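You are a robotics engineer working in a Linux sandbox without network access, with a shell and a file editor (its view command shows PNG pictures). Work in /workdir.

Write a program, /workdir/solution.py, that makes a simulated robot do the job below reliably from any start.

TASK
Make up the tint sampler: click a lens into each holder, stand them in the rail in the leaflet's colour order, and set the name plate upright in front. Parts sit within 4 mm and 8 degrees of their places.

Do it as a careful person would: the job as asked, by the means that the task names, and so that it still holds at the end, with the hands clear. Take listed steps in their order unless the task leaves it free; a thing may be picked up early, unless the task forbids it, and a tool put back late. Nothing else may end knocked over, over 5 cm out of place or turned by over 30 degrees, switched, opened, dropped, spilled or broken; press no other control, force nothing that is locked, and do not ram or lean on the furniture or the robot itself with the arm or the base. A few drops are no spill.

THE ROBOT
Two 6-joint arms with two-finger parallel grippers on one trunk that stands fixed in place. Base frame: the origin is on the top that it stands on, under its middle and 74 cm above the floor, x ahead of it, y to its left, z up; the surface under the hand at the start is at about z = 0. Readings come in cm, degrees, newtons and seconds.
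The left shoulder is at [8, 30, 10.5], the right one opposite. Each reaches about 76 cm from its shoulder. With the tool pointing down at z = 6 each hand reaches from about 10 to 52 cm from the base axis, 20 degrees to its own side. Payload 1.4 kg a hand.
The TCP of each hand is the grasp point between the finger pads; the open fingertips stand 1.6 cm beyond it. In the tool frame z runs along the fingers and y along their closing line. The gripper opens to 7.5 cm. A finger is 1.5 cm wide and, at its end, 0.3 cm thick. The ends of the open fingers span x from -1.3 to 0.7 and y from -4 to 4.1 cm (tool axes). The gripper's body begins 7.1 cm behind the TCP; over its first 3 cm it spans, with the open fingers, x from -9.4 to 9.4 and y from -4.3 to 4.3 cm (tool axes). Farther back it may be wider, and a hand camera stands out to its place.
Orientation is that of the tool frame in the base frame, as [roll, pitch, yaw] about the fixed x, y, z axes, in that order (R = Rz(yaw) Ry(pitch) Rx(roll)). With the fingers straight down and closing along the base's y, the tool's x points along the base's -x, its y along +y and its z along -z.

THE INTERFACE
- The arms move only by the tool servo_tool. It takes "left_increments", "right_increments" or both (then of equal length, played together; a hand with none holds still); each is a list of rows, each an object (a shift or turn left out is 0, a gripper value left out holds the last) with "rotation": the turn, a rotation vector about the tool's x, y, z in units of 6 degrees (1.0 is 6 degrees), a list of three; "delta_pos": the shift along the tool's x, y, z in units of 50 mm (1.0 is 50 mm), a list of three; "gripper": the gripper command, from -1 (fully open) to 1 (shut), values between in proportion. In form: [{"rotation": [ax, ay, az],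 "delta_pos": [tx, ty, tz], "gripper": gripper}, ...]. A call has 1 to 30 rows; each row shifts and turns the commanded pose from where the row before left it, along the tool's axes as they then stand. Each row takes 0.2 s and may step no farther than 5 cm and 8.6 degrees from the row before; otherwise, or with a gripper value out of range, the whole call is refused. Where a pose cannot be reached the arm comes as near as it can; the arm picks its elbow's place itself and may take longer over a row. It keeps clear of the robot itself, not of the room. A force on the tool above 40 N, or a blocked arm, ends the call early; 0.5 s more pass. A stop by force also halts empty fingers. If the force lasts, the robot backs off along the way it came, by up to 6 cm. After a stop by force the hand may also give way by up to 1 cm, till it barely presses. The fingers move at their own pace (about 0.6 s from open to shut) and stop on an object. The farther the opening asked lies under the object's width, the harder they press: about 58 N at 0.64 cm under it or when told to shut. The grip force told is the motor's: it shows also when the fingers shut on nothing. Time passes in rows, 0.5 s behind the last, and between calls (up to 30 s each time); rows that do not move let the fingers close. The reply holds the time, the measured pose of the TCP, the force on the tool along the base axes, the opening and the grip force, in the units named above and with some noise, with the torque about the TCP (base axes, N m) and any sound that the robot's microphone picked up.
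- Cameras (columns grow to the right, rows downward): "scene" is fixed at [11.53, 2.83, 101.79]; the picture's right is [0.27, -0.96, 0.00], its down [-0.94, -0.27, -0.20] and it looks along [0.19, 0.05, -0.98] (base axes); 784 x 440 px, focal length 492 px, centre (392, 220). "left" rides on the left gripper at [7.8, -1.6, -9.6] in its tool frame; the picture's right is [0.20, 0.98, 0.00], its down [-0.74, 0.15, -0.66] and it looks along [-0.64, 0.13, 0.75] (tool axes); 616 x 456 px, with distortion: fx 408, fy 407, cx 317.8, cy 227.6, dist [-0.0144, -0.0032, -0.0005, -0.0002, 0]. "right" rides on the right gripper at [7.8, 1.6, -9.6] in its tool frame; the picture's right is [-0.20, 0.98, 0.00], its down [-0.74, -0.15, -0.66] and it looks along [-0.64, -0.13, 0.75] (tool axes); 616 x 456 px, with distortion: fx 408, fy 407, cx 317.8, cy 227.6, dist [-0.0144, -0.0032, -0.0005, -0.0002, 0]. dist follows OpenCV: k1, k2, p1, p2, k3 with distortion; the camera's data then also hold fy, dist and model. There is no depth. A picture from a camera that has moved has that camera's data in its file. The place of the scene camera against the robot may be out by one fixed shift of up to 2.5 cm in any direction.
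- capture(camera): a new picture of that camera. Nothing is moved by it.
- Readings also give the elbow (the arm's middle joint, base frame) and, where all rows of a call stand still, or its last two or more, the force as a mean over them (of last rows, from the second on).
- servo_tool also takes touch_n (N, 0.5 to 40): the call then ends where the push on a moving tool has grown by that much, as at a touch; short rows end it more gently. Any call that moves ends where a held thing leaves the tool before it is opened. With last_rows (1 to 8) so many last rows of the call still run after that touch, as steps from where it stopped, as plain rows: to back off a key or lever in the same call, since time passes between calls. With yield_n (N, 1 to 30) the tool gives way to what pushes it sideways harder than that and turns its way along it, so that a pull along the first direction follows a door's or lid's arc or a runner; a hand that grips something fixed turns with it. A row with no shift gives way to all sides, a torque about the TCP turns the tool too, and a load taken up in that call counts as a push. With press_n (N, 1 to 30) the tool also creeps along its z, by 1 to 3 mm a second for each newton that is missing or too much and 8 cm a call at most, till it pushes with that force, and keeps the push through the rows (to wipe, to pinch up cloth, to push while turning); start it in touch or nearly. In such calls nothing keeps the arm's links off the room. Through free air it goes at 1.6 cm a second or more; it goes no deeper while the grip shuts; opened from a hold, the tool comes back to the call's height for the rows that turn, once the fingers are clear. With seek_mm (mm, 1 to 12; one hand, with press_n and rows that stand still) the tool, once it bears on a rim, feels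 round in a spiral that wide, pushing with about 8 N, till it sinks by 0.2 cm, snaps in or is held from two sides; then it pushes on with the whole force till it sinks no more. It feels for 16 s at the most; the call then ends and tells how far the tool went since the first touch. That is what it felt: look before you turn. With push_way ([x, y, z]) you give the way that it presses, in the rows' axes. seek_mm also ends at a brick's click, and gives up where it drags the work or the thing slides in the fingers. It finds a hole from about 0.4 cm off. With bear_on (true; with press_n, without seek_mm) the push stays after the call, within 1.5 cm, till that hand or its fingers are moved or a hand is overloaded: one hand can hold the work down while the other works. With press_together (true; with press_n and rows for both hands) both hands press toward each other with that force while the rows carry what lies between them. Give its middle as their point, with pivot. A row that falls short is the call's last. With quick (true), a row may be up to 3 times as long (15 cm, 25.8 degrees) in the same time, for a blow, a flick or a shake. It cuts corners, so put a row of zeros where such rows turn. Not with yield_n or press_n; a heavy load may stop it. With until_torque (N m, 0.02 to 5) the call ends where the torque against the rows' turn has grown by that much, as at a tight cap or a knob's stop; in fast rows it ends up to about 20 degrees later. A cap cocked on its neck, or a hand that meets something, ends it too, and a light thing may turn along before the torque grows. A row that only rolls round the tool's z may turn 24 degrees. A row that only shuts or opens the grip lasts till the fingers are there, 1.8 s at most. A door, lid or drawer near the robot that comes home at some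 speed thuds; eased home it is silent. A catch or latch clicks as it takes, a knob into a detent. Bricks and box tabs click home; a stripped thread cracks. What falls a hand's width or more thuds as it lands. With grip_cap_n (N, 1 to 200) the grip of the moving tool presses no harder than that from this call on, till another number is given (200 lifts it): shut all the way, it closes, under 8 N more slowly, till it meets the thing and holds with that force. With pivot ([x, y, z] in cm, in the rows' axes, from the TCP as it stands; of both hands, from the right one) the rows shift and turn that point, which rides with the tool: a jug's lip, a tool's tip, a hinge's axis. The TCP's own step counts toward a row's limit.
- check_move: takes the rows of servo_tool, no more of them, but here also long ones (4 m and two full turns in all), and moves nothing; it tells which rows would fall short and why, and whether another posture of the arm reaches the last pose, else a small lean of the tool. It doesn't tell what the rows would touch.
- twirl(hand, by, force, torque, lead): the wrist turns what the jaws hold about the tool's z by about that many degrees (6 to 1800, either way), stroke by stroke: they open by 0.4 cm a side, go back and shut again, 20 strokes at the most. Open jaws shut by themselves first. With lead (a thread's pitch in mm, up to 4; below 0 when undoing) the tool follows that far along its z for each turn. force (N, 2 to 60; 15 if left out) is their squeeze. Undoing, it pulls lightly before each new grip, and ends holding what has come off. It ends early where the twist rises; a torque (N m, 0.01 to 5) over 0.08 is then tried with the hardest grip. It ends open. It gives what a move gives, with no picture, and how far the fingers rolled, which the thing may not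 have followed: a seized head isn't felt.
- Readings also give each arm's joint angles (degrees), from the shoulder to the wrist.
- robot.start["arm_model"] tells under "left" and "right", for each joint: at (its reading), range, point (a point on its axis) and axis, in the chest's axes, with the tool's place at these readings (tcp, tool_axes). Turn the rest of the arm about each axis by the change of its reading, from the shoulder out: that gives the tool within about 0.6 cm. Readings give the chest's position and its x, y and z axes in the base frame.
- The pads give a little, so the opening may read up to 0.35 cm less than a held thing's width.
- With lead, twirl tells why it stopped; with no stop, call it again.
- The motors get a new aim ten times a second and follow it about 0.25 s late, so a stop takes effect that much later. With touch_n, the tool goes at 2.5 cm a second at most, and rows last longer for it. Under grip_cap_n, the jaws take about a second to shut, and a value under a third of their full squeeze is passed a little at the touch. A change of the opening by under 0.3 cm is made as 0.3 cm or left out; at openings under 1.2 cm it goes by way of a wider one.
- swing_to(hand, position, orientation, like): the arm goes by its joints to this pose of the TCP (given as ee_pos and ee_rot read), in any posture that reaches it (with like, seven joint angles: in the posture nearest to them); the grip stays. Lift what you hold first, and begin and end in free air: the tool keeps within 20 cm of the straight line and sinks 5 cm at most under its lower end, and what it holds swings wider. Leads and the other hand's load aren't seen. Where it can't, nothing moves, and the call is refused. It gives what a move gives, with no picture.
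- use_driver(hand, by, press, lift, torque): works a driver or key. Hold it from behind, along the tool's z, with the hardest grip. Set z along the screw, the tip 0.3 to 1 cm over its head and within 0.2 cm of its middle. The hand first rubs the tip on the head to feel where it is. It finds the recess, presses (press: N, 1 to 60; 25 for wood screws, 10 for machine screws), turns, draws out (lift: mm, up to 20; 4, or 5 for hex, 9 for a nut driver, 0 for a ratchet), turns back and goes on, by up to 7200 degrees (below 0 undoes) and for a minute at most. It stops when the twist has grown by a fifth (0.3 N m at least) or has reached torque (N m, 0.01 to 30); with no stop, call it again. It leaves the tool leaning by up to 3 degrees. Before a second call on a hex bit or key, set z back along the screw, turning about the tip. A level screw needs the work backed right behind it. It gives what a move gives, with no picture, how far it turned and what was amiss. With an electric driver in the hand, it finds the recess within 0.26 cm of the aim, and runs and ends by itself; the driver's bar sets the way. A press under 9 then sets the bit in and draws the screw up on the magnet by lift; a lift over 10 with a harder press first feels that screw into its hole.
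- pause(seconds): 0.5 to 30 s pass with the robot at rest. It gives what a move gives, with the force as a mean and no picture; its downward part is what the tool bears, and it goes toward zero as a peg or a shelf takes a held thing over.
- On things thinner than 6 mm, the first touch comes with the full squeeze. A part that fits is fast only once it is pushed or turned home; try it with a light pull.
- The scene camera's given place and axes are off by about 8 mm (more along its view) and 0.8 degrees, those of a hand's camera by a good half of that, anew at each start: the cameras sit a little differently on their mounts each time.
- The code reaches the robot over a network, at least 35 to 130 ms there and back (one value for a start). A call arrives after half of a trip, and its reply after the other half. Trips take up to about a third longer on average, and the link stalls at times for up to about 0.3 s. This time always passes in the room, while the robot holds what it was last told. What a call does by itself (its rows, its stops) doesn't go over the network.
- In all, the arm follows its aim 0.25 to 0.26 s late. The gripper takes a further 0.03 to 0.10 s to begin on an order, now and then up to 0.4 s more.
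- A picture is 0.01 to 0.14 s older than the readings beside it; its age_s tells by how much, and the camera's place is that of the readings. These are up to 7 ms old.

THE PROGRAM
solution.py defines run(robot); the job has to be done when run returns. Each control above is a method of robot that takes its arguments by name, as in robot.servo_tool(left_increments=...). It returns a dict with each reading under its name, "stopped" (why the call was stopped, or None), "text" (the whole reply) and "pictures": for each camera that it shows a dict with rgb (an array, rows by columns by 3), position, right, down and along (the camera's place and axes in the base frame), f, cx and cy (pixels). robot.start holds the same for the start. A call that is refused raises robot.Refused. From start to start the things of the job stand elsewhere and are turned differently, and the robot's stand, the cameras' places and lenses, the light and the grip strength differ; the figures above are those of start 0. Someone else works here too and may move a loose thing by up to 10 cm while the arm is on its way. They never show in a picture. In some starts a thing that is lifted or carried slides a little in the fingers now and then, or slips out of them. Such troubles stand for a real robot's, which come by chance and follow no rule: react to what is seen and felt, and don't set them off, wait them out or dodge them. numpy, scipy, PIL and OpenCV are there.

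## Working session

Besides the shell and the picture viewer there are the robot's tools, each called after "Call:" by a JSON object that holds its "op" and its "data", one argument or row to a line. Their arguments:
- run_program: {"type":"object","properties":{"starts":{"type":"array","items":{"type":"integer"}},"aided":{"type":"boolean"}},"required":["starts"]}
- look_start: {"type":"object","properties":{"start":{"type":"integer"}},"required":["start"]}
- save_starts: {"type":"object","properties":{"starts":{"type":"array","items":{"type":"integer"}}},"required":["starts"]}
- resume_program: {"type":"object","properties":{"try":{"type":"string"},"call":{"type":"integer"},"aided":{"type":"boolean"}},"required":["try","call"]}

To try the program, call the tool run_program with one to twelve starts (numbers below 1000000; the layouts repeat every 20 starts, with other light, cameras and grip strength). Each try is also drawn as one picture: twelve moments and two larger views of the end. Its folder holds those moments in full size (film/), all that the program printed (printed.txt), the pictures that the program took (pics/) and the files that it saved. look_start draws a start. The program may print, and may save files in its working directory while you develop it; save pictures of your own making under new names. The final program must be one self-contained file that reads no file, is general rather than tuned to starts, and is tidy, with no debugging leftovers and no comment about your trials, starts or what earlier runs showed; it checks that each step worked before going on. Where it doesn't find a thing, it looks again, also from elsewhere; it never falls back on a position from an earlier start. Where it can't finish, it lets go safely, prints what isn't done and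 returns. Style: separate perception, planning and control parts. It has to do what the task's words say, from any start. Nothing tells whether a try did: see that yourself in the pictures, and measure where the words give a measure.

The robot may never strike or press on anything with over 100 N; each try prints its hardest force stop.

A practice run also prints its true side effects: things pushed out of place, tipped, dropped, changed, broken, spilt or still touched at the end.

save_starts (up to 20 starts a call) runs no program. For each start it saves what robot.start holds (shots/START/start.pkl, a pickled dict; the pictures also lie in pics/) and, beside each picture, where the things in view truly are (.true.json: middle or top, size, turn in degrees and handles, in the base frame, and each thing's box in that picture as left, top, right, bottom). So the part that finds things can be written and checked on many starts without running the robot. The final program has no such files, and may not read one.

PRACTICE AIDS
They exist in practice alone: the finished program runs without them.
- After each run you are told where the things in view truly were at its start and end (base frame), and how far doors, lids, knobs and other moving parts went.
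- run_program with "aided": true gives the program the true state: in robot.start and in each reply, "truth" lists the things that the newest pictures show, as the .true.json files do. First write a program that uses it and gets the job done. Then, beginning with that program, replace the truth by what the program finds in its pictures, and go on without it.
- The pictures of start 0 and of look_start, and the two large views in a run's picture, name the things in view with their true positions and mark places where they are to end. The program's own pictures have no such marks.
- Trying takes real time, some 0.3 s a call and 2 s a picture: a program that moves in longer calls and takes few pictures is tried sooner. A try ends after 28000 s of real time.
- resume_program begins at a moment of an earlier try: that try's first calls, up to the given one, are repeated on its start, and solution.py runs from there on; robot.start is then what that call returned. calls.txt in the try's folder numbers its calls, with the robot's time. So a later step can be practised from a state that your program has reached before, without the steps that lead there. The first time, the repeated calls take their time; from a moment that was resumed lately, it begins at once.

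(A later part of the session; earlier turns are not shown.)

```bash
cd /workdir/dev && cat p8_job.py
```

```text
# ======================================================================================
# Control: what the hands can do
# ======================================================================================

CLICK_FORCES = (15.0, 20.0, 26.0)
PINNING_FORCE = 6.0
SEATING_FORCES = (4.5, 7.0)
# How far a thing is short of its aim, along its slot, when it counts as home, as caught in the slot, and as blocked.
HOME, CAUGHT, BLOCKED = 0.2, 0.8, 0.85
SLID = np.array([0.4, 0.4, 0.4, 5.0, 5.0, 5.0])


class Hands:
    """Both arms.  One works while the other waits at its side, and each step is checked."""

    def __init__(self, arms, bench):
        self.arms, self.bench = arms, bench
        self.way_out = []

    def working(self):
        return [arm for arm in self.arms if not arm.parked]

    def take_turn(self, arm):
        for other in self.working():
            if other is not arm:
                self.park(other)
        arm.parked = False

    def travel(self, arm, target, gap=None):
        self.take_turn(arm)
        gap = gap if arm.load is None else None
        arm.follow(route_to(arm, target, self.bench.obstacles(), max(arm.gap, gap or 0.0)), gap=gap)

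    def park(self, arm):
        self.travel(arm, arm.true.foot @ tool_pose((22.0, 7.0 * arm.outward, 12.0), 15.0 * arm.outward, 15.0))
        arm.parked = True

    def back_out(self, arm):
        """Leave a tight place by the way that was noted on going in."""
        while self.way_out:
            arm.slide(shifted(arm.tool(), self.way_out.pop()), free=False)

    def look(self, arm):
        before = arm.load and arm.load.frame
        sighting = self.bench.look(arm)
        if sighting is None:
            raise Trouble(f'the {arm.side} camera does not show what was expected')
        if arm.load is not None and not self.is_holding(arm):
            raise Trouble(f'the {self.bench.held.name} has slipped out')
        if arm.load is not None and (np.abs(step_between(before, arm.load.frame)) > SLID).any():
            raise Trouble(f'the {self.bench.held.name} has slid in the fingers')
        return sighting

    def confirm(self, arm, thing):
        """Look, and make sure that the thing is still about where it was."""
        before = thing.middle()
        sighting = self.look(arm)
        if not thing.is_confirmed():
            thing.lost = True
            raise Trouble(f'the {thing.name} is not where it was')
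        if np.linalg.norm(thing.middle() - before) > 0.6:
            raise Trouble(f'the {thing.name} has been moved')
        return sighting

    def is_holding(self, arm):
        least, most = HOLDS[type(self.bench.held)].held_gaps
        return least < arm.gap < most

    @staticmethod
    def come_near(arm, target):
        """Go to a pose just short of a tight place, and take out there what the arm trails."""
        arm.slide(target)
        arm.settle(target, ROUGH)

    def home_in(self, arm, target, thing=None, tolerance=FINE):
        """Bring the tool to a target that is worked out anew after each look."""
        for _ in range(4):
            arm.settle(target(), tolerance)
            self.confirm(arm, thing) if thing else self.look(arm)
            miss = np.abs(step_between(arm.tool(), target()) / tolerance).max()
            if miss < 1.4:
                return
        if miss > 2.5:
            raise Trouble(f'the {arm.side} arm does not come to rest in its place')

    def take_hold(self, thing, move):
        arm, grip = move.arm, move.grip
        self.travel(arm, hover_over(thing.frame @ move.spin) @ grip, HOLDS[type(thing)].open_gap)
        self.confirm(arm, thing)
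        self.way_out = [HOVER * thing.frame[:3, 2]]
        self.come_near(arm, thing.frame @ move.spin @ pose(place=Z * 1.3) @ grip)
        arm.slide(thing.frame @ move.spin @ pose(place=Z * 0.1) @ grip)
        self.home_in(arm, lambda: thing.frame @ move.spin @ grip, thing, GRIPPING)
        arm.set_gap(0.0)
        least, most = HOLDS[type(thing)].held_gaps
        if not least < arm.gap < most:
            arm.set_gap(HOLDS[type(thing)].open_gap)
            raise Trouble(f'the fingers have missed the {thing.name}')
        self.bench.take(thing)
        held = inverse(arm.tool()) @ thing.frame @ move.spin
        arm.load = Body(thing.shape, nudged(inverse(grip), step_between(inverse(grip), held) * [1, 0, 1, 0, 1, 0]))

    def pick_up(self, thing, move):
        if thing is not self.bench.held:
            self.take_hold(thing, move)
            self.back_out(move.arm)

    def carry_over(self, arm, goal):
        self.travel(arm, hover_over(goal) @ inverse(arm.load.frame))

    def lowered(self, arm, goal, level):
        """The tool's pose that has the load over the goal, and the lower of load and fingers at this level."""
        tool = goal @ inverse(arm.load.frame)
        lowest = carry(tool, np.r_[hand_points(arm.gap), load_points(arm.load)])[:, 2].min()
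        return shifted(tool, Z * (level - lowest))

    def let_go(self, arm):
        thing = self.bench.held
        thing.frame = arm.tool() @ arm.load.frame
        arm.load = self.bench.held = None
        arm.set_gap(HOLDS[type(thing)].release_gap)
        return thing

    def set_down(self, arm, goal):
        """Lay the load on a free part of the board."""
        self.carry_over(arm, goal)
        self.look(arm)
        if distance_to(carry(goal, arm.load.shape.probes[:, 1]), self.bench.bodies()) < 0.3:
            raise Trouble('the free place on the board is taken')
        self.way_out = [HOVER * Z]
        arm.slide(self.lowered(arm, goal, BOARD_TOP + 0.05))
        thing = self.let_go(arm)
        thing.frame = flat_pose(*thing.frame[:2, 3], goal[2, 3], yaw_of(thing.frame))
        self.back_out(arm)
        self.confirm(arm, thing)

    def lay_in(self, arm, holder, goal):
        """Let the held lens drop into the mouth of the holder's ring."""
        def over_ring(height):
            return self.lowered(arm, holder.frame @ spin, BOARD_TOP + HOLDER_THICKNESS + height)

        spin = inverse(holder.frame) @ goal
        self.carry_over(arm, goal)
        self.confirm(arm, holder)
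        self.way_out = [2.0 * Z]
        self.come_near(arm, over_ring(1.0))
        arm.slide(over_ring(0.3))
        self.home_in(arm, lambda: over_ring(0.22), holder)
        self.bench.fill(holder, self.let_go(arm))
        self.back_out(arm)

    def check_lens(self, arm, holder):
        if not shows_lens(tint_of(self.confirm(arm, holder), holder), holder.lens):
            self.bench.empty(holder)
            raise Trouble('the lens is not in its holder')

    def click(self, arm, holder, touch):
        """Press on the middle of the lens, harder by steps, till it snaps in."""
        self.travel(arm, shifted(holder.frame @ touch, 2.0 * Z), 0.0)
        self.check_lens(arm, holder)
        self.way_out = [2.5 * Z]
        arm.slide(shifted(holder.frame @ touch, 0.35 * Z))
        self.home_in(arm, lambda: shifted(holder.frame @ touch, 0.3 * Z), holder, FAIR)
        arm.heard = ''
        try:
            for force in CLICK_FORCES:
                if 'snap' not in arm.heard:
                    arm.press(holder.frame @ touch, carry(inverse(touch), Z * LENS_TOP), -Z * force)
            self.back_out(arm)
        finally:
            holder.clicked = 'snap' in arm.heard
        if not holder.clicked:
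            self.check_lens(arm, holder)
            for yaw in (45, -45):
                self.sweep_in(arm, holder, flat_pose(0, 0, 0, yaw) @ touch)
            raise Trouble('the lens has not clicked')
        self.confirm(arm, holder)

    def sweep_in(self, arm, holder, touch):
        """Hold a ring down with the fingertips and close them, to bring a lens that rides on it into its mouth."""
        def over_ring(height):
            return shifted(holder.frame @ touch, Z * (HOLDER_THICKNESS + height - LENS_TOP))

        self.travel(arm, over_ring(2.0), HOLDS[Lens].open_gap)
        self.confirm(arm, holder)
        self.way_out = [2.0 * Z]
        self.come_near(arm, over_ring(0.8))
        self.home_in(arm, lambda: over_ring(0.12), holder)
        arm.set_gap(2 * RING_MOUTH + 0.15)
        arm.press(over_ring(0.0), carry(inverse(touch), Z * LENS_TOP), -Z * PINNING_FORCE)
        arm.send([], 3, 2 * LENS_RADIUS + 0.1)
        self.back_out(arm)

    def insert(self, arm, goal):
        """Slide the load down its slot, and let go once it is felt to be home."""
        def tool_at(offset):
            return self.bench.stand.frame @ in_stand @ pose(place=offset) @ way.lean @ inverse(arm.load.frame)

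        way, in_stand = INSERTIONS[type(self.bench.held)], inverse(self.bench.stand.frame) @ goal
        self.carry_over(arm, goal)
        self.look(arm)
        for offset in way.approach:
            self.way_out = [(HOVER - offset[2]) * goal[:3, 2]]
            self.come_near(arm, tool_at(offset))
        self.home_in(arm, lambda: tool_at(way.entry))
        self.bench.note_touch()
        arm.settle(tool_at(way.mouth), FAIR, 3)
        for offset in way.descent:
            arm.slide(tool_at(offset), pace=0.3, free=False)
        if self.height_in_slot(arm) < way.descent[-1] @ way.up + BLOCKED:
            arm.slide(tool_at(way.bottom), pace=0.3, free=False)
            if self.push(arm, self.bench.stand.frame @ in_stand) < CAUGHT:
                return self.leave_in_slot(arm)
        arm.slide(tool_at(way.entry), pace=0.3, free=False)
        raise Trouble(f'the {self.bench.held.name} does not go into its slot')

    def foot_in_slot(self, arm):
        """Where the load's foot is, from its place at the bottom of the slot."""
        foot = INSERTIONS[type(self.bench.held)].foot
        return carry(inverse(self.bench.goal_of(self.bench.held)) @ arm.tool() @ arm.load.frame, foot) - foot

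    def height_in_slot(self, arm):
        return self.foot_in_slot(arm) @ INSERTIONS[type(self.bench.held)].up

    def push(self, arm, goal):
        """Push the load down its slot, and tell how far it stays short of the bottom."""
        way = INSERTIONS[type(self.bench.held)]
        start = goal @ pose(place=way.up * max(0.0, self.height_in_slot(arm))) @ inverse(arm.load.frame)
        self.bench.note_touch()
        for force in SEATING_FORCES:
            foot = arm.press(start, carry(arm.load.frame, way.foot), force * goal[:3, :3] @ way.push)
            short = (carry(inverse(goal), foot) - way.foot) @ way.up
            if short < HOME:
                break
        return short

    def leave_in_slot(self, arm):
        """Let go and draw back.  The thing counts as lost until it is seen in its slot."""
        thing = self.let_go(arm)
        thing.lost = True
        self.way_out = [HOVER * self.bench.goal_of(thing)[:3, 2]]
        self.back_out(arm)
        self.look(arm)

    def push_home(self, thing, move):
        """Take hold of a thing that stands in its slot, and push it down."""
        self.take_hold(thing, move)
        self.push(move.arm, move.goal)
        self.leave_in_slot(move.arm)

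    def is_caught(self, arm):
        """Whether the load is so far down its slot that pulling it back could drag the stand along."""
        return self.bench.goal_of(self.bench.held) is not None and np.linalg.norm(self.foot_in_slot(arm)) < CAUGHT

    def recover(self):
        """After a trouble, take note of a load that has gone, and get clear."""
        for arm, _ in itertools.product(self.working(), range(2)):
            with contextlib.suppress(Trouble):
                arm.send([], 2)
                if arm.load is not None and not self.is_holding(arm):
                    thing = self.bench.held
                    thing.frame, thing.lost = arm.tool() @ arm.load.frame, True
                    arm.load = self.bench.held = None
                elif arm.load is not None and self.is_caught(arm):
                    self.leave_in_slot(arm)
                self.back_out(arm)


# ======================================================================================
# The job
# ======================================================================================

MOST_TROUBLES = 12
TRIES_A_GRIP = 4  # the last of them is to lay the thing down, to be taken anew
ROUNDS = 3

# Places to look at on an arm's own side: x, y outward, and how far the hand is swung outward.
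SURVEY = ((-14.5, 9, -15), (-14.5, 22, 15), (-14.5, 33, 30), (-1.5, 31, 0), (-14.5, 0, 0))
WIDER_SURVEY = ((-17, 28, -30), (-17, 17, 40), (-17, 6, 30), (-14, 37, -40), (-1.5, 31, -35), (-9, 14, 0),
                (-9, 25, -40), (-1.5, 36, 35), (-17, -4, -20), (-17, 22, -50))
AT_STAND = ((-6, 12, 0), (-8, 17, 25), (-8, 6, -25))
# Poses of the tool for reading the leaflet and for inspecting the rail: x, y outward, yaw outward and pitch.
READING = ((-6, 3, -10, 58), (-8, 9, -5, 35), (-6, 3, -10, 45), (-8, 3, 15, 40), (-8, 9, -40, 40))
INSPECTING = ((-9, 2, -5, 15), (-7, 14, -5, 35), (-7, 4, -15, 35))


class Job:
    def __init__(self, robot):
        self.arms = [Arm(robot, 'right'), Arm(robot, 'left')]
        self.bench = Bench()
        self.planner = Planner(self.arms, self.bench)
        self.hands = Hands(self.arms, self.bench)

    def carry_out(self):
        for arm in self.arms:
            self.get_bearings(arm)
            self.look_round([(arm, spot) for spot in SURVEY], lambda: False)
        for _ in range(ROUNDS):
            self.look_round(itertools.product(self.working_first(), WIDER_SURVEY),
                            lambda: not any(map(self.bench.missing, (Lens, Holder, Plate))))
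            for step, thing in iter(self.next_step, None):
                if not self.attempt(step, thing):
                    thing.troubles += 1
                    self.regain_bearings()
            self.attempt(self.inspect)
            if not self.left_undone():
                return

    def attempt(self, step, *arguments):
        try:
            step(*arguments)
            return True
        except Trouble as trouble:
            print(f'Trouble: {trouble}.')
            self.hands.recover()
            return False

    def working_first(self):
        return sorted(self.arms, key=lambda arm: arm.parked)

    def get_bearings(self, arm):
        """Find the arm's camera on its hand, then the stand, first roughly and then exactly."""
        self.hands.take_turn(arm)
        has_camera, sightings = arm.find_own_camera(), []
        for x, y, yaw in ((27.0, 27.0, 0.0), (25.0, 14.0, -15.0)):
            arm.slide(tool_pose((x, y * arm.outward, 13.0), yaw * arm.outward), pace=2.0, gap=0.0)
            has_camera = has_camera or arm.find_own_camera()
            sightings.append(Sighting(arm.view(), arm.true.camera()))
        arm.true.refer_to(rough_stand_pose(sightings))
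        for y, swing in ((17, 0), (17, 25), (17, -25), (10, 0), (24, 0), (12, 30), (22, -30)):
            tool = viewpoint(arm, np.array([-8.0, y * arm.outward, 1.0]), self.bench.bodies(), swing)
            if tool is not None and self.attempt(self.hands.travel, arm, tool):
                if has_camera and self.bench.first_look(arm):
                    return
        raise Trouble(f'the {arm.side} camera does not find the stand')

    def regain_bearings(self):
        """After a picture that did not fit, look at the stand from other places."""
        self.look_round(itertools.product(self.hands.working(), AT_STAND),
                        lambda: not any(arm.astray for arm in self.hands.working()))

    def look_round(self, spots, is_done):
        for arm, (x, y, swing) in spots:
            if is_done():
                break
            place = np.array([x, y * arm.outward, BOARD_TOP])
            tool = viewpoint(arm, place, self.bench.obstacles(), swing * arm.outward)
            if tool is not None and self.attempt(self.hands.travel, arm, tool, 0.0):
                self.bench.look(arm)

    def face_forward(self, poses):
        """Bring each arm in turn to those of the poses that it can reach."""
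        for arm, (x, y, yaw, pitch) in itertools.product(self.working_first(), poses):
            tool = tool_pose((x, y * arm.outward, 13.0), yaw * arm.outward, pitch)
            if posture_for(arm, tool)[1] < np.inf and self.attempt(self.hands.travel, arm, tool, 0.0):
                yield arm

    def read_leaflet(self, _):
        """Give each lens that is known its slot."""
        lenses = self.bench.all(Lens) + [holder.lens for holder in self.bench.all(Holder) if holder.lens]
        for arm in self.face_forward(READING):
            printed = leaflet_tints(Sighting(arm.view(), arm.true.camera()))
            slots = None if printed is None else slots_by_colour([lens.tint for lens in lenses], printed)
            if slots is not None:
                for lens, slot in zip(lenses, slots):
                    lens.slot = slot
                return
        for lens in lenses:
            lens.troubles += MOST_TROUBLES // 2 * (lens.slot is None)
        raise Trouble('the colour order cannot be read from the leaflet')

    def inspect(self, is_done=lambda: False):
        arms = self.face_forward(INSPECTING)
        while not is_done() and (arm := next(arms, None)):
            self.bench.look(arm)

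    def next_step(self):
        """The next step and the thing that it is for, in the order of the task; None if there is no more."""
        bench, held = self.bench, self.bench.held
        things = [thing for thing in bench.things if thing.troubles < MOST_TROUBLES]
        if held is not None and held not in things:
            return (self.put_aside, held) if held.troubles < 2 * MOST_TROUBLES else None
        lenses = [thing for thing in things if isinstance(thing, Lens)]
        holders = [thing for thing in things if isinstance(thing, Holder)]
        empty = [holder for holder in holders if holder.lens is None and not holder.lost]
        if isinstance(held, (Lens, Holder)) and (held.troubles - held.troubles_when_taken + 1) % TRIES_A_GRIP == 0:
            return self.put_aside, held
        if isinstance(held, Lens) and empty:
            return self.fill_step(lenses, empty)
        if isinstance(held, (Holder, Plate)):
            return self.place, held
        for step, waiting in ((self.find_again, [thing for thing in things if thing.lost]),
                              (self.put_aside, [held] * (held is not None)),
                              (self.read_leaflet, [lens for lens in lenses if lens.slot is None]),
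                              (self.click, [holder for holder in holders if holder.lens and not holder.clicked])):
            if waiting:
                return step, waiting[0]
        if lenses and empty:
            return self.fill_step(lenses, empty)
        for kind in (Holder, Plate):
            waiting = [thing for thing in things if isinstance(thing, kind)
                       and bench.goal_of(thing) is not None and not bench.is_home(thing)]
            if waiting:
                return self.place, min(waiting, key=lambda thing: self.planner.move(thing, bench.goal_of(thing)).cost)
        return None

    def fill_step(self, lenses, holders):
        lens, holder = self.planner.next_pair([lens for lens in lenses if lens.slot is not None], holders)
        return lambda lens: self.fill(holder, lens), lens

    def fill(self, holder, lens):
        move = self.fetch(lens, holder.frame @ LENS_DROP)
        if move is not None:
            self.hands.lay_in(move.arm, holder, move.goal)

    def click(self, holder):
        self.hands.click(*self.planner.press(holder))

    def place(self, thing):
        goal = self.bench.goal_of(thing)
        if thing.placed and isinstance(thing, Holder):
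            self.hands.push_home(thing, self.planner.direct_move(thing, goal))
        elif move := self.fetch(thing, goal):
            self.hands.insert(move.arm, move.goal)
        else:
            return
        self.inspect(lambda: not thing.lost)
        if not self.bench.is_home(thing):
            raise Trouble(f'the {thing.name} is not seen to be home')

    def fetch(self, thing, goal):
        """Pick a thing up for the move to its goal; where there is none, lay it down in a handier place instead."""
        move, is_last = self.planner.next_move(thing, goal)
        self.hands.pick_up(thing, move)
        if is_last:
            return move
        thing.troubles += 1
        self.hands.set_down(move.arm, move.goal)
        return None

    def put_aside(self, thing):
        move = self.planner.move_aside(thing)
        self.hands.set_down(move.arm, move.goal)

    def find_again(self, thing):
        """Look round where the thing was last, then at the stand, then over all the board."""
        place = thing.middle()
        arms = sorted(self.arms, key=lambda arm: bearing(arm, place)[1] + 15 * arm.parked)
        near = [(arms[0], (place[0], place[1] * arms[0].outward, swing)) for swing in (0, 40, -40)]
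        farther = sorted(itertools.product(arms, SURVEY + WIDER_SURVEY), key=lambda spot: (
            spot[0] is not arms[0], np.hypot(spot[1][0] - place[0], spot[1][1] * spot[0].outward - place[1])))
        self.look_round(near, lambda: not thing.lost)
        if self.bench.goal_of(thing) is not None:
            self.inspect(lambda: not thing.lost)
        self.look_round(farther, lambda: not thing.lost)
        if thing.lost:
            thing.troubles += MOST_TROUBLES // 2
            raise Trouble(f'the {thing.name} is not to be found')

    def leave(self):
        """Put down what is still held, and take the hands away."""
        if self.bench.held is not None:
            self.attempt(self.put_aside, self.bench.held)
        for arm in self.hands.working():
            self.attempt(self.hands.park, arm)

    def left_undone(self):
        holders, is_home = self.bench.all(Holder), self.bench.is_home
        counts = (('lenses are not clicked in', SLOTS - sum(holder.clicked for holder in holders)),
                  ('holders are not in the rail', SLOTS - sum(map(is_home, holders))),
                  ('name plate is not in its place', 1 - sum(map(is_home, self.bench.all(Plate)))))
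        return [f'{count} {what}' for what, count in counts if count]


def run(robot):
    job = Job(robot)
    job.attempt(job.carry_out)
    job.leave()
    undone = job.left_undone()
    print('Not done: ' + '; '.join(undone) + '.' if undone else 'The tint sampler is made up.')
```

```bash
cd /workdir/dev && cat p6_plan.py p65_moves.py
```

```text
# ======================================================================================
# Planning: postures and routes
# ======================================================================================

DOWN = np.diag([-1.0, 1.0, -1.0])
LANE_X = -7.4
SHOULDER_HEIGHT = 8.5
LEAST_SHOULDER_ROOM = 9.7


def tool_pose(place, yaw=0.0, pitch=0.0):
    """Fingers down, then leaning forward by the pitch, then turned by the yaw."""
    return pose(turn(Z * yaw) @ turn(-Y * pitch) @ DOWN, place)


def bearing(arm, place):
    """The yaw of a place as seen from an arm's shoulder, and its distance."""
    offset = (place - arm.true.foot[:3, 3])[:2]
    return float(np.degrees(np.arctan2(offset[1], offset[0]))), float(np.linalg.norm(offset))


def shoulder_room(arm, tool):
    """The way from an arm's shoulder to the camera on its hand, for a pose of the tool as the motors read it."""
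    camera = carry(tool, (7.8, -1.6 * arm.outward, -9.6)) - arm.chain.shoulder
    return camera - Z * min(camera[2], SHOULDER_HEIGHT)


def strain_of(arm, joints):
    """How awkward a posture is: near a joint's end or near the arm's own shoulder.  Infinite if too much so."""
    chain = arm.chain
    tool = chain.forward(joints)[0]
    room = np.linalg.norm(shoulder_room(arm, tool)) - LEAST_SHOULDER_ROOM
    margin = min(chain.margin(joints), (joints[2] - chain.limits[2, 0]) / 3)
    if margin < 2.5 or room < 0.6 or np.linalg.norm((tool[:3, 3] - chain.shoulder)[:2]) < 13.5:
        return np.inf
    return (max(0.0, 10 - margin) / 5) ** 2 + max(0.0, 2.2 - room) ** 2


def posture_for(arm, tool):
    """Joint angles that put the tool there, and their strain."""
    yaw, distance = bearing(arm, tool[:3, 3])
    if not 12 < distance < 68:
        return None, np.inf
    guess = arm.chain.home.copy()
    guess[0] += yaw - yaw_of(arm.true.foot)
    guess[5] += wrapped(yaw - yaw_of(tool[:, 1:]) + 90)
    joints = solve_joints(arm.true.tool_and_slopes, tool, guess)
    return joints, np.inf if joints is None else strain_of(arm, joints)


def distance_to(points, bodies):
    least = np.inf
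    for body in bodies:
        own = carry(inverse(body.frame), points)
        least = min([least] + [solid.distance(own) for solid in body.shape.solids])
    return least


def clearance(points, bodies):
    """How far these points keep from the bodies, the board and the leaflet's side of the table."""
    behind_board = BOARD_HALF[0] - STAND_BEHIND_BOARD_MIDDLE + 3.0
    return min(points[:, 2].min() - BOARD_TOP, (behind_board + 0.3 * points[:, 2] - points[:, 0]).min(),
               distance_to(points, bodies))


def load_points(load):
    if load is None:
        return np.zeros((0, 3))
    corners = np.concatenate([solid.corners for solid in load.shape.solids])
    return carry(load.frame, np.r_[corners, [corner + (other - corner) * share for corner, other in
                                             zip(corners[:4], corners[4:8]) for share in (0.25, 0.5, 0.75)]])


def leg_between(arm, first, second, pace):
    """Postures that take the tool straight from one posture's place to another's, or None."""
    start, end = (arm.true.tool_and_slopes(joints)[0] for joints in (first, second))
    count = int(max(1, np.ceil(np.linalg.norm((end - start)[:3, 3]) / pace), np.ceil(np.abs(second - first).max() / 6)))
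    postures = []
    for share in np.arange(1, count + 1) / count:
        guess = first + share * (second - first)
        tool = pose(arm.true.tool_and_slopes(guess)[0][:3, :3], (start + share * (end - start))[:3, 3])
        joints = solve_joints(arm.true.tool_and_slopes, tool, guess)
        if joints is None or arm.chain.margin(joints) < 1.0:
            return None
        postures.append(joints)
    return postures


def route_to(arm, target, bodies, gap, pace=1.6):
    """Postures that lead to the target clear of everything.  A load goes low, and round the stand if it can."""
    start = arm.tool()
    points = np.r_[hand_points(gap), load_points(arm.load)]
    ends = [clearance(carry(tool, points), bodies) for tool in (start, target)]

    def is_clear(joints):
        tool = arm.true.tool_and_slopes(joints)[0]
        needed = [room - 0.1 + 0.25 * np.linalg.norm((tool - end)[:3, 3]) for room, end in zip(ends, (start, target))]
        near_start = np.abs(joints - arm.true.joints).max() < 10
        return (near_start or strain_of(arm, joints) < np.inf) and \
            clearance(carry(tool, points), bodies) > min([1.2] + needed)

    def cost(keys):
        places = np.array([key[:3, 3] for key in keys])
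        along = np.concatenate([np.linspace(first, second, 12) for first, second in zip(places, places[1:])])
        over_stand = (along[1:, 0] > -BASE_HALF[0] - 2) & (np.abs(along[1:, 1]) < BASE_HALF[1] + 2)
        return np.linalg.norm(np.diff(along, axis=0), axis=1) @ (1 + 3 * over_stand * (arm.load is not None))

    options = []
    for height, lane in itertools.product((0.0, 7.0, 9.0, 12.0), (None, LANE_X, 2 * LANE_X)):
        first, last = (shifted(end, Z * max(0.0, height - end[2, 3])) for end in (start, target))
        vias = [] if lane is None else [shifted(end, X * min(0.0, lane - end[0, 3])) for end in (first, last)]
        options.append([start, first] + vias + [last, target])
    for keys in sorted(options, key=cost):
        route = [arm.true.joints]
        for before, key in zip(keys, keys[1:]):
            if np.abs(key - before).max() > 1e-6:
                joints = posture_for(arm, key)[0]
                leg = None if joints is None else leg_between(arm, route[-1], joints, pace)
                if leg is None or not all(map(is_clear, leg)):
                    break
                route += leg + leg[-1:]
        else:
            return route[1:-1] or route
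    raise Trouble(f'the {arm.side} arm has no clear way to {target[:3, 3].round(1)}')


def viewpoint(arm, place, bodies, swing=0.0, distance=12.0):
    """A pose from which the arm's camera has this place in the free part of its picture, or None."""
    yaw = bearing(arm, place)[0]
    for pitch, extra in itertools.product((0, 10, -10, 25, 40), (0, 30, -30, 60, -60)):
        tool = tool_pose(place, yaw + swing + extra, pitch) @ pose(place=(2.2, 0.0, -distance))
        points = carry(tool, np.r_[hand_points(0.0), load_points(arm.load)])
        if posture_for(arm, tool)[1] < 2 and clearance(points, bodies) > 2:
            return tool
    return None


# ======================================================================================
# Planning: grips, and who takes what where
# ======================================================================================

Hold = namedtuple('Hold', 'open_gap held_gaps release_gap')
HOLDS = {Lens: Hold(6.0, (3.6, 4.3), 5.2), Holder: Hold(3.2, (1.0, 1.55), 2.6), Plate: Hold(3.0, (0.08, 0.45), 1.6)}

# A move takes a thing, seen as turned by the spin, with the grip (the tool's pose in the thing's frame) to the goal.
Move = namedtuple('Move', 'cost arm spin grip goal')
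NO_MOVE = Move(np.inf, None, None, None, None)

PITCH_COSTS = {0: 0.0, -10: 0.3, 10: 0.4, 20: 1.5, -20: 2.5, 30: 4.0}
HOVER = 3.0
LENS_DROP = pose(place=(0.0, 0.0, HOLDER_THICKNESS + 0.51))
LENS_TOP = HOLDER_THICKNESS + 0.2
HANDLE_GRIP = 4.2 - HANDLE_END

# Where along the plate it may be gripped, and the cost: near its end, the hand's camera sees that end.
PLATE_GRIP_COSTS = {-2.0: 0.0, -3.0: 0.3, -1.0: 1.0, 0.0: 3.0, 2.0: 5.0, 4.0: 5.0}

# How a thing goes into its slot, in its own axes: its foot, its lean, the way up the slot, the way to push,
# and the offsets that it passes through.  A holder's foot runs down the back wall, and the push on it is
# steeper than the slot, so that it does not shove the stand.
Insertion = namedtuple('Insertion', 'foot lean up push approach entry mouth descent bottom')
HOLDER_FOOT = -X * HANDLE_END
FOOT_TO_WALL = pose(place=HOLDER_FOOT) @ pose(turn(-Y * 1.2)) @ pose(place=-HOLDER_FOOT)
INSERTIONS = {
    Holder: Insertion(HOLDER_FOOT, FOOT_TO_WALL, X, -unit([1.0, 0.0, 0.36]), [(3.8, 0, 1.8), (3.65, 0, 0.55)],
                      (3.3, 0, 0.45), (2.7, 0, 0.45), [(2.1, 0, 0.3), (1.6, 0, -0.25)], (0.0, 0, -0.25)),
    Plate: Insertion(np.zeros(3), np.eye(4), Z, -Z, [(0, 0, 1.9)],
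                     (0, 0, 1.3), (0, 0, 0.75), [(0, 0, 0.3)], (0, 0, 0.0))}


def pinch(place, depth, pitch, yaw=0.0):
    """The tool's pose with the middle of its pads at this place, and its fingertips so far below."""
    pad = carry(tool_pose((0, 0, 0), 0.0, pitch), polygon(PAD_OUTLINE, 0.02, closed=False)[0])
    level = pad[:, 2].min() + depth
    below = pad[pad[:, 2] <= level, 0]
    return flat_pose(*place, yaw) @ tool_pose((-(below.min() + below.max()) / 2, 0.0, -level), 0.0, pitch)


def grips_for(thing):
    """The ways to take a thing, each with its cost."""
    if isinstance(thing, Lens):
        depth = min(0.43, thing.frame[2, 3] - BOARD_TOP)
        return [(cost * 0.43 / depth, pinch((0, 0, 0), depth, pitch)) for pitch, cost in PITCH_COSTS.items()]
    if isinstance(thing, Holder):
        return [(cost + yaw / 180, pinch((HANDLE_GRIP, 0, HANDLE_TOP), 0.62, pitch, yaw))
                for pitch, cost in PITCH_COSTS.items() for yaw in (0, 180)]
    return [(cost / 2 + extra, pinch((along, 0, PLATE_HEIGHT), 1.6, pitch))
            for pitch, cost in PITCH_COSTS.items() for along, extra in PLATE_GRIP_COSTS.items()]


def hover_over(frame):
    return frame @ pose(place=Z * HOVER)


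def stations_at(frame):
    """The outermost poses that a thing has on its way to this place."""
    is_in_rail = frame[2, 0] > 0.5
    return [frame, hover_over(frame)] + [frame @ pose(place=INSERTIONS[Holder].approach[0])] * int(is_in_rail)


class Planner:
    def __init__(self, arms, bench):
        self.arms, self.bench = arms, bench
        self.strains = {}
        self.chance = np.random.default_rng(0)

    def whim(self, thing):
        """A chance cost, so that a thing that has given trouble is tried in other ways."""
        return self.chance.uniform(0.0, 0.7 * thing.troubles)

    def strain(self, arm, tool):
        key = (arm.side, *np.round(tool[:3] * [10, 10, 10, 1]).ravel())
        if key not in self.strains:
            self.strains[key] = posture_for(arm, tool)[1]
        return self.strains[key]

    def effort(self, arm, frame, grip, gap, others):
        """The strain of gripping so at this place and over it; infinite if the fingers have no room."""
        strain = 0.0
        for station in stations_at(frame):
            if strain < np.inf:
                strain += self.strain(arm, station @ grip)
        if strain == np.inf:
            return strain
        points = carry(frame @ grip, hand_points(gap + 0.4))
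        above_board = points + Z * max(0.0, BOARD_TOP - points[:, 2].min())
        return strain if clearance(above_board, others) > -0.05 else np.inf

    def easiest_spin(self, arm, kind, frame, grip, gap, others):
        """The least effort over the turns that leave a thing the same, and that turn."""
        if kind is Lens:
            ahead = bearing(arm, frame[:3, 3])[0] - yaw_of(frame)
            spins = [(abs(extra) / 100, ahead + extra) for extra in (0, 30, -30, 60, -60, 90, -90)]
        else:
            spins = [(0.0, 0.0), (3.0, 180.0)] if kind is Plate else [(0.0, 0.0)]
        best = (np.inf, None)
        for cost, yaw in spins:
            if cost < best[0]:
                spin = flat_pose(0, 0, 0, yaw)
                cost += self.effort(arm, frame @ spin, grip, gap, others)
                best = min(best, (cost, spin), key=lambda option: option[0])
        return best

    def move(self, thing, goal, start=None):
        """The easiest way to bring a thing, from where it is or from this start, to the goal in one grip."""
        start = thing.frame if start is None else start
        kind, hold = type(thing), HOLDS[type(thing)]
        others = [body for body in self.bench.bodies() if body is not thing]
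        best = NO_MOVE
        if thing is self.bench.held and start is thing.frame:
            arm = next(arm for arm in self.arms if arm.load is not None)
            putting, turned = self.easiest_spin(arm, kind, goal, inverse(arm.load.frame), hold.release_gap, others)
            return Move(putting, arm, None, None, goal @ turned) if putting < np.inf else best
        for arm, (cost, grip) in itertools.product(self.arms, grips_for(thing)):
            distances = [bearing(arm, frame[:3, 3])[1] for frame in (start, goal)]
            cost += sum(distances) / 200 + self.whim(thing)
            if cost < best.cost and distances[0] < 60:
                taking, spin = self.easiest_spin(arm, kind, start, grip, hold.open_gap, others)
                if cost + taking < best.cost:
                    putting, turned = self.easiest_spin(arm, kind, goal, grip, hold.release_gap, others)
                    if cost + taking + putting < best.cost:
                        best = Move(cost + taking + putting, arm, spin, grip, goal @ turned)
        return best

    def free_places(self, thing):
        """Poses in which a thing can lie on the board well clear of all else, the nearest first."""
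        others = [body for body in self.bench.bodies() if body is not thing]
        outline = thing.shape.probes[:, 1]
        yaws = (0, 75, -75, 105, -105) if isinstance(thing, Holder) else (0,)
        middle = pose(place=-thing.shape.probes[:, 0].mean(0) * [1, 1, 0])
        places = [flat_pose(x, y, thing.heights[-1], yaw) @ middle
                  for x in (-11.0, -14.0, -17.0) for y in np.arange(-32.0, 33.0, 4.0) for yaw in yaws]
        for frame in sorted(places, key=lambda frame: np.linalg.norm((frame - thing.frame)[:2, 3])):
            points = carry(frame, outline)
            if points[:, 0].min() > -BOARD_HALF[0] - STAND_BEHIND_BOARD_MIDDLE and distance_to(points, others) > 0.8:
                yield frame

    def next_move(self, thing, goal):
        """The move to the goal, or else to a free place from which there is one; and whether it is the last."""
        direct = self.move(thing, goal)
        best = (direct.cost, direct)
        if not isinstance(thing, Plate):
            for frame in self.free_places(thing):
                if best[0] < 9.0:
                    break
                onward = self.move(thing, goal, frame)
                first = self.move(thing, frame) if onward.cost + 5 < best[0] else NO_MOVE
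                best = min(best, (5 + first.cost + onward.cost, first), key=lambda option: option[0])
        if best[0] == np.inf:
            raise Trouble(f'no arm can bring the {thing.name} to its place')
        return best[1], best[1] is direct

    def direct_move(self, thing, goal):
        move = self.move(thing, goal)
        if move is NO_MOVE:
            raise Trouble(f'no arm can reach the {thing.name}')
        return move

    def move_aside(self, thing):
        for frame in self.free_places(thing):
            move = self.move(thing, frame)
            if move is not NO_MOVE:
                return move
        raise Trouble(f'there is no free place for the {thing.name}')

    def next_pair(self, lenses, holders):
        """The held or else the easiest lens and its holder, when all are paired so that they are easy to bring."""
        costs = np.array([[min(20.0, self.move(lens, holder.frame @ LENS_DROP).cost)
                           + min(8.0, self.move(holder, self.bench.stand.frame @ slot_place(lens.slot)).cost)
                           for holder in holders] for lens in lenses])
        costs -= 100 * np.array([[lens is self.bench.held] for lens in lenses])
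        i, j = min(zip(*linear_sum_assignment(costs)), key=lambda pair: costs[pair])
        return lenses[i], holders[j]

    def press(self, holder):
        """The arm to press on the middle of the holder's lens, the holder, and the tool's pose on it."""
        options = []
        for arm, (pitch, cost) in itertools.product(self.arms, PITCH_COSTS.items()):
            grip = pinch((0, 0, 0), 0.02, pitch)
            others = [body for body in self.bench.bodies() if body is not holder]
            top = holder.frame @ pose(place=Z * LENS_TOP)
            effort, spin = self.easiest_spin(arm, Lens, top, grip, 0.0, others)
            if effort < np.inf:
                cost += effort + bearing(arm, top[:3, 3])[1] / 100 + 1.0 * arm.parked + self.whim(holder)
                options.append((cost, arm, holder, pose(place=Z * LENS_TOP) @ spin @ grip))
        if not options:
            raise Trouble('no arm can press on the lens')
        return min(options, key=lambda option: option[0])[1:]
```

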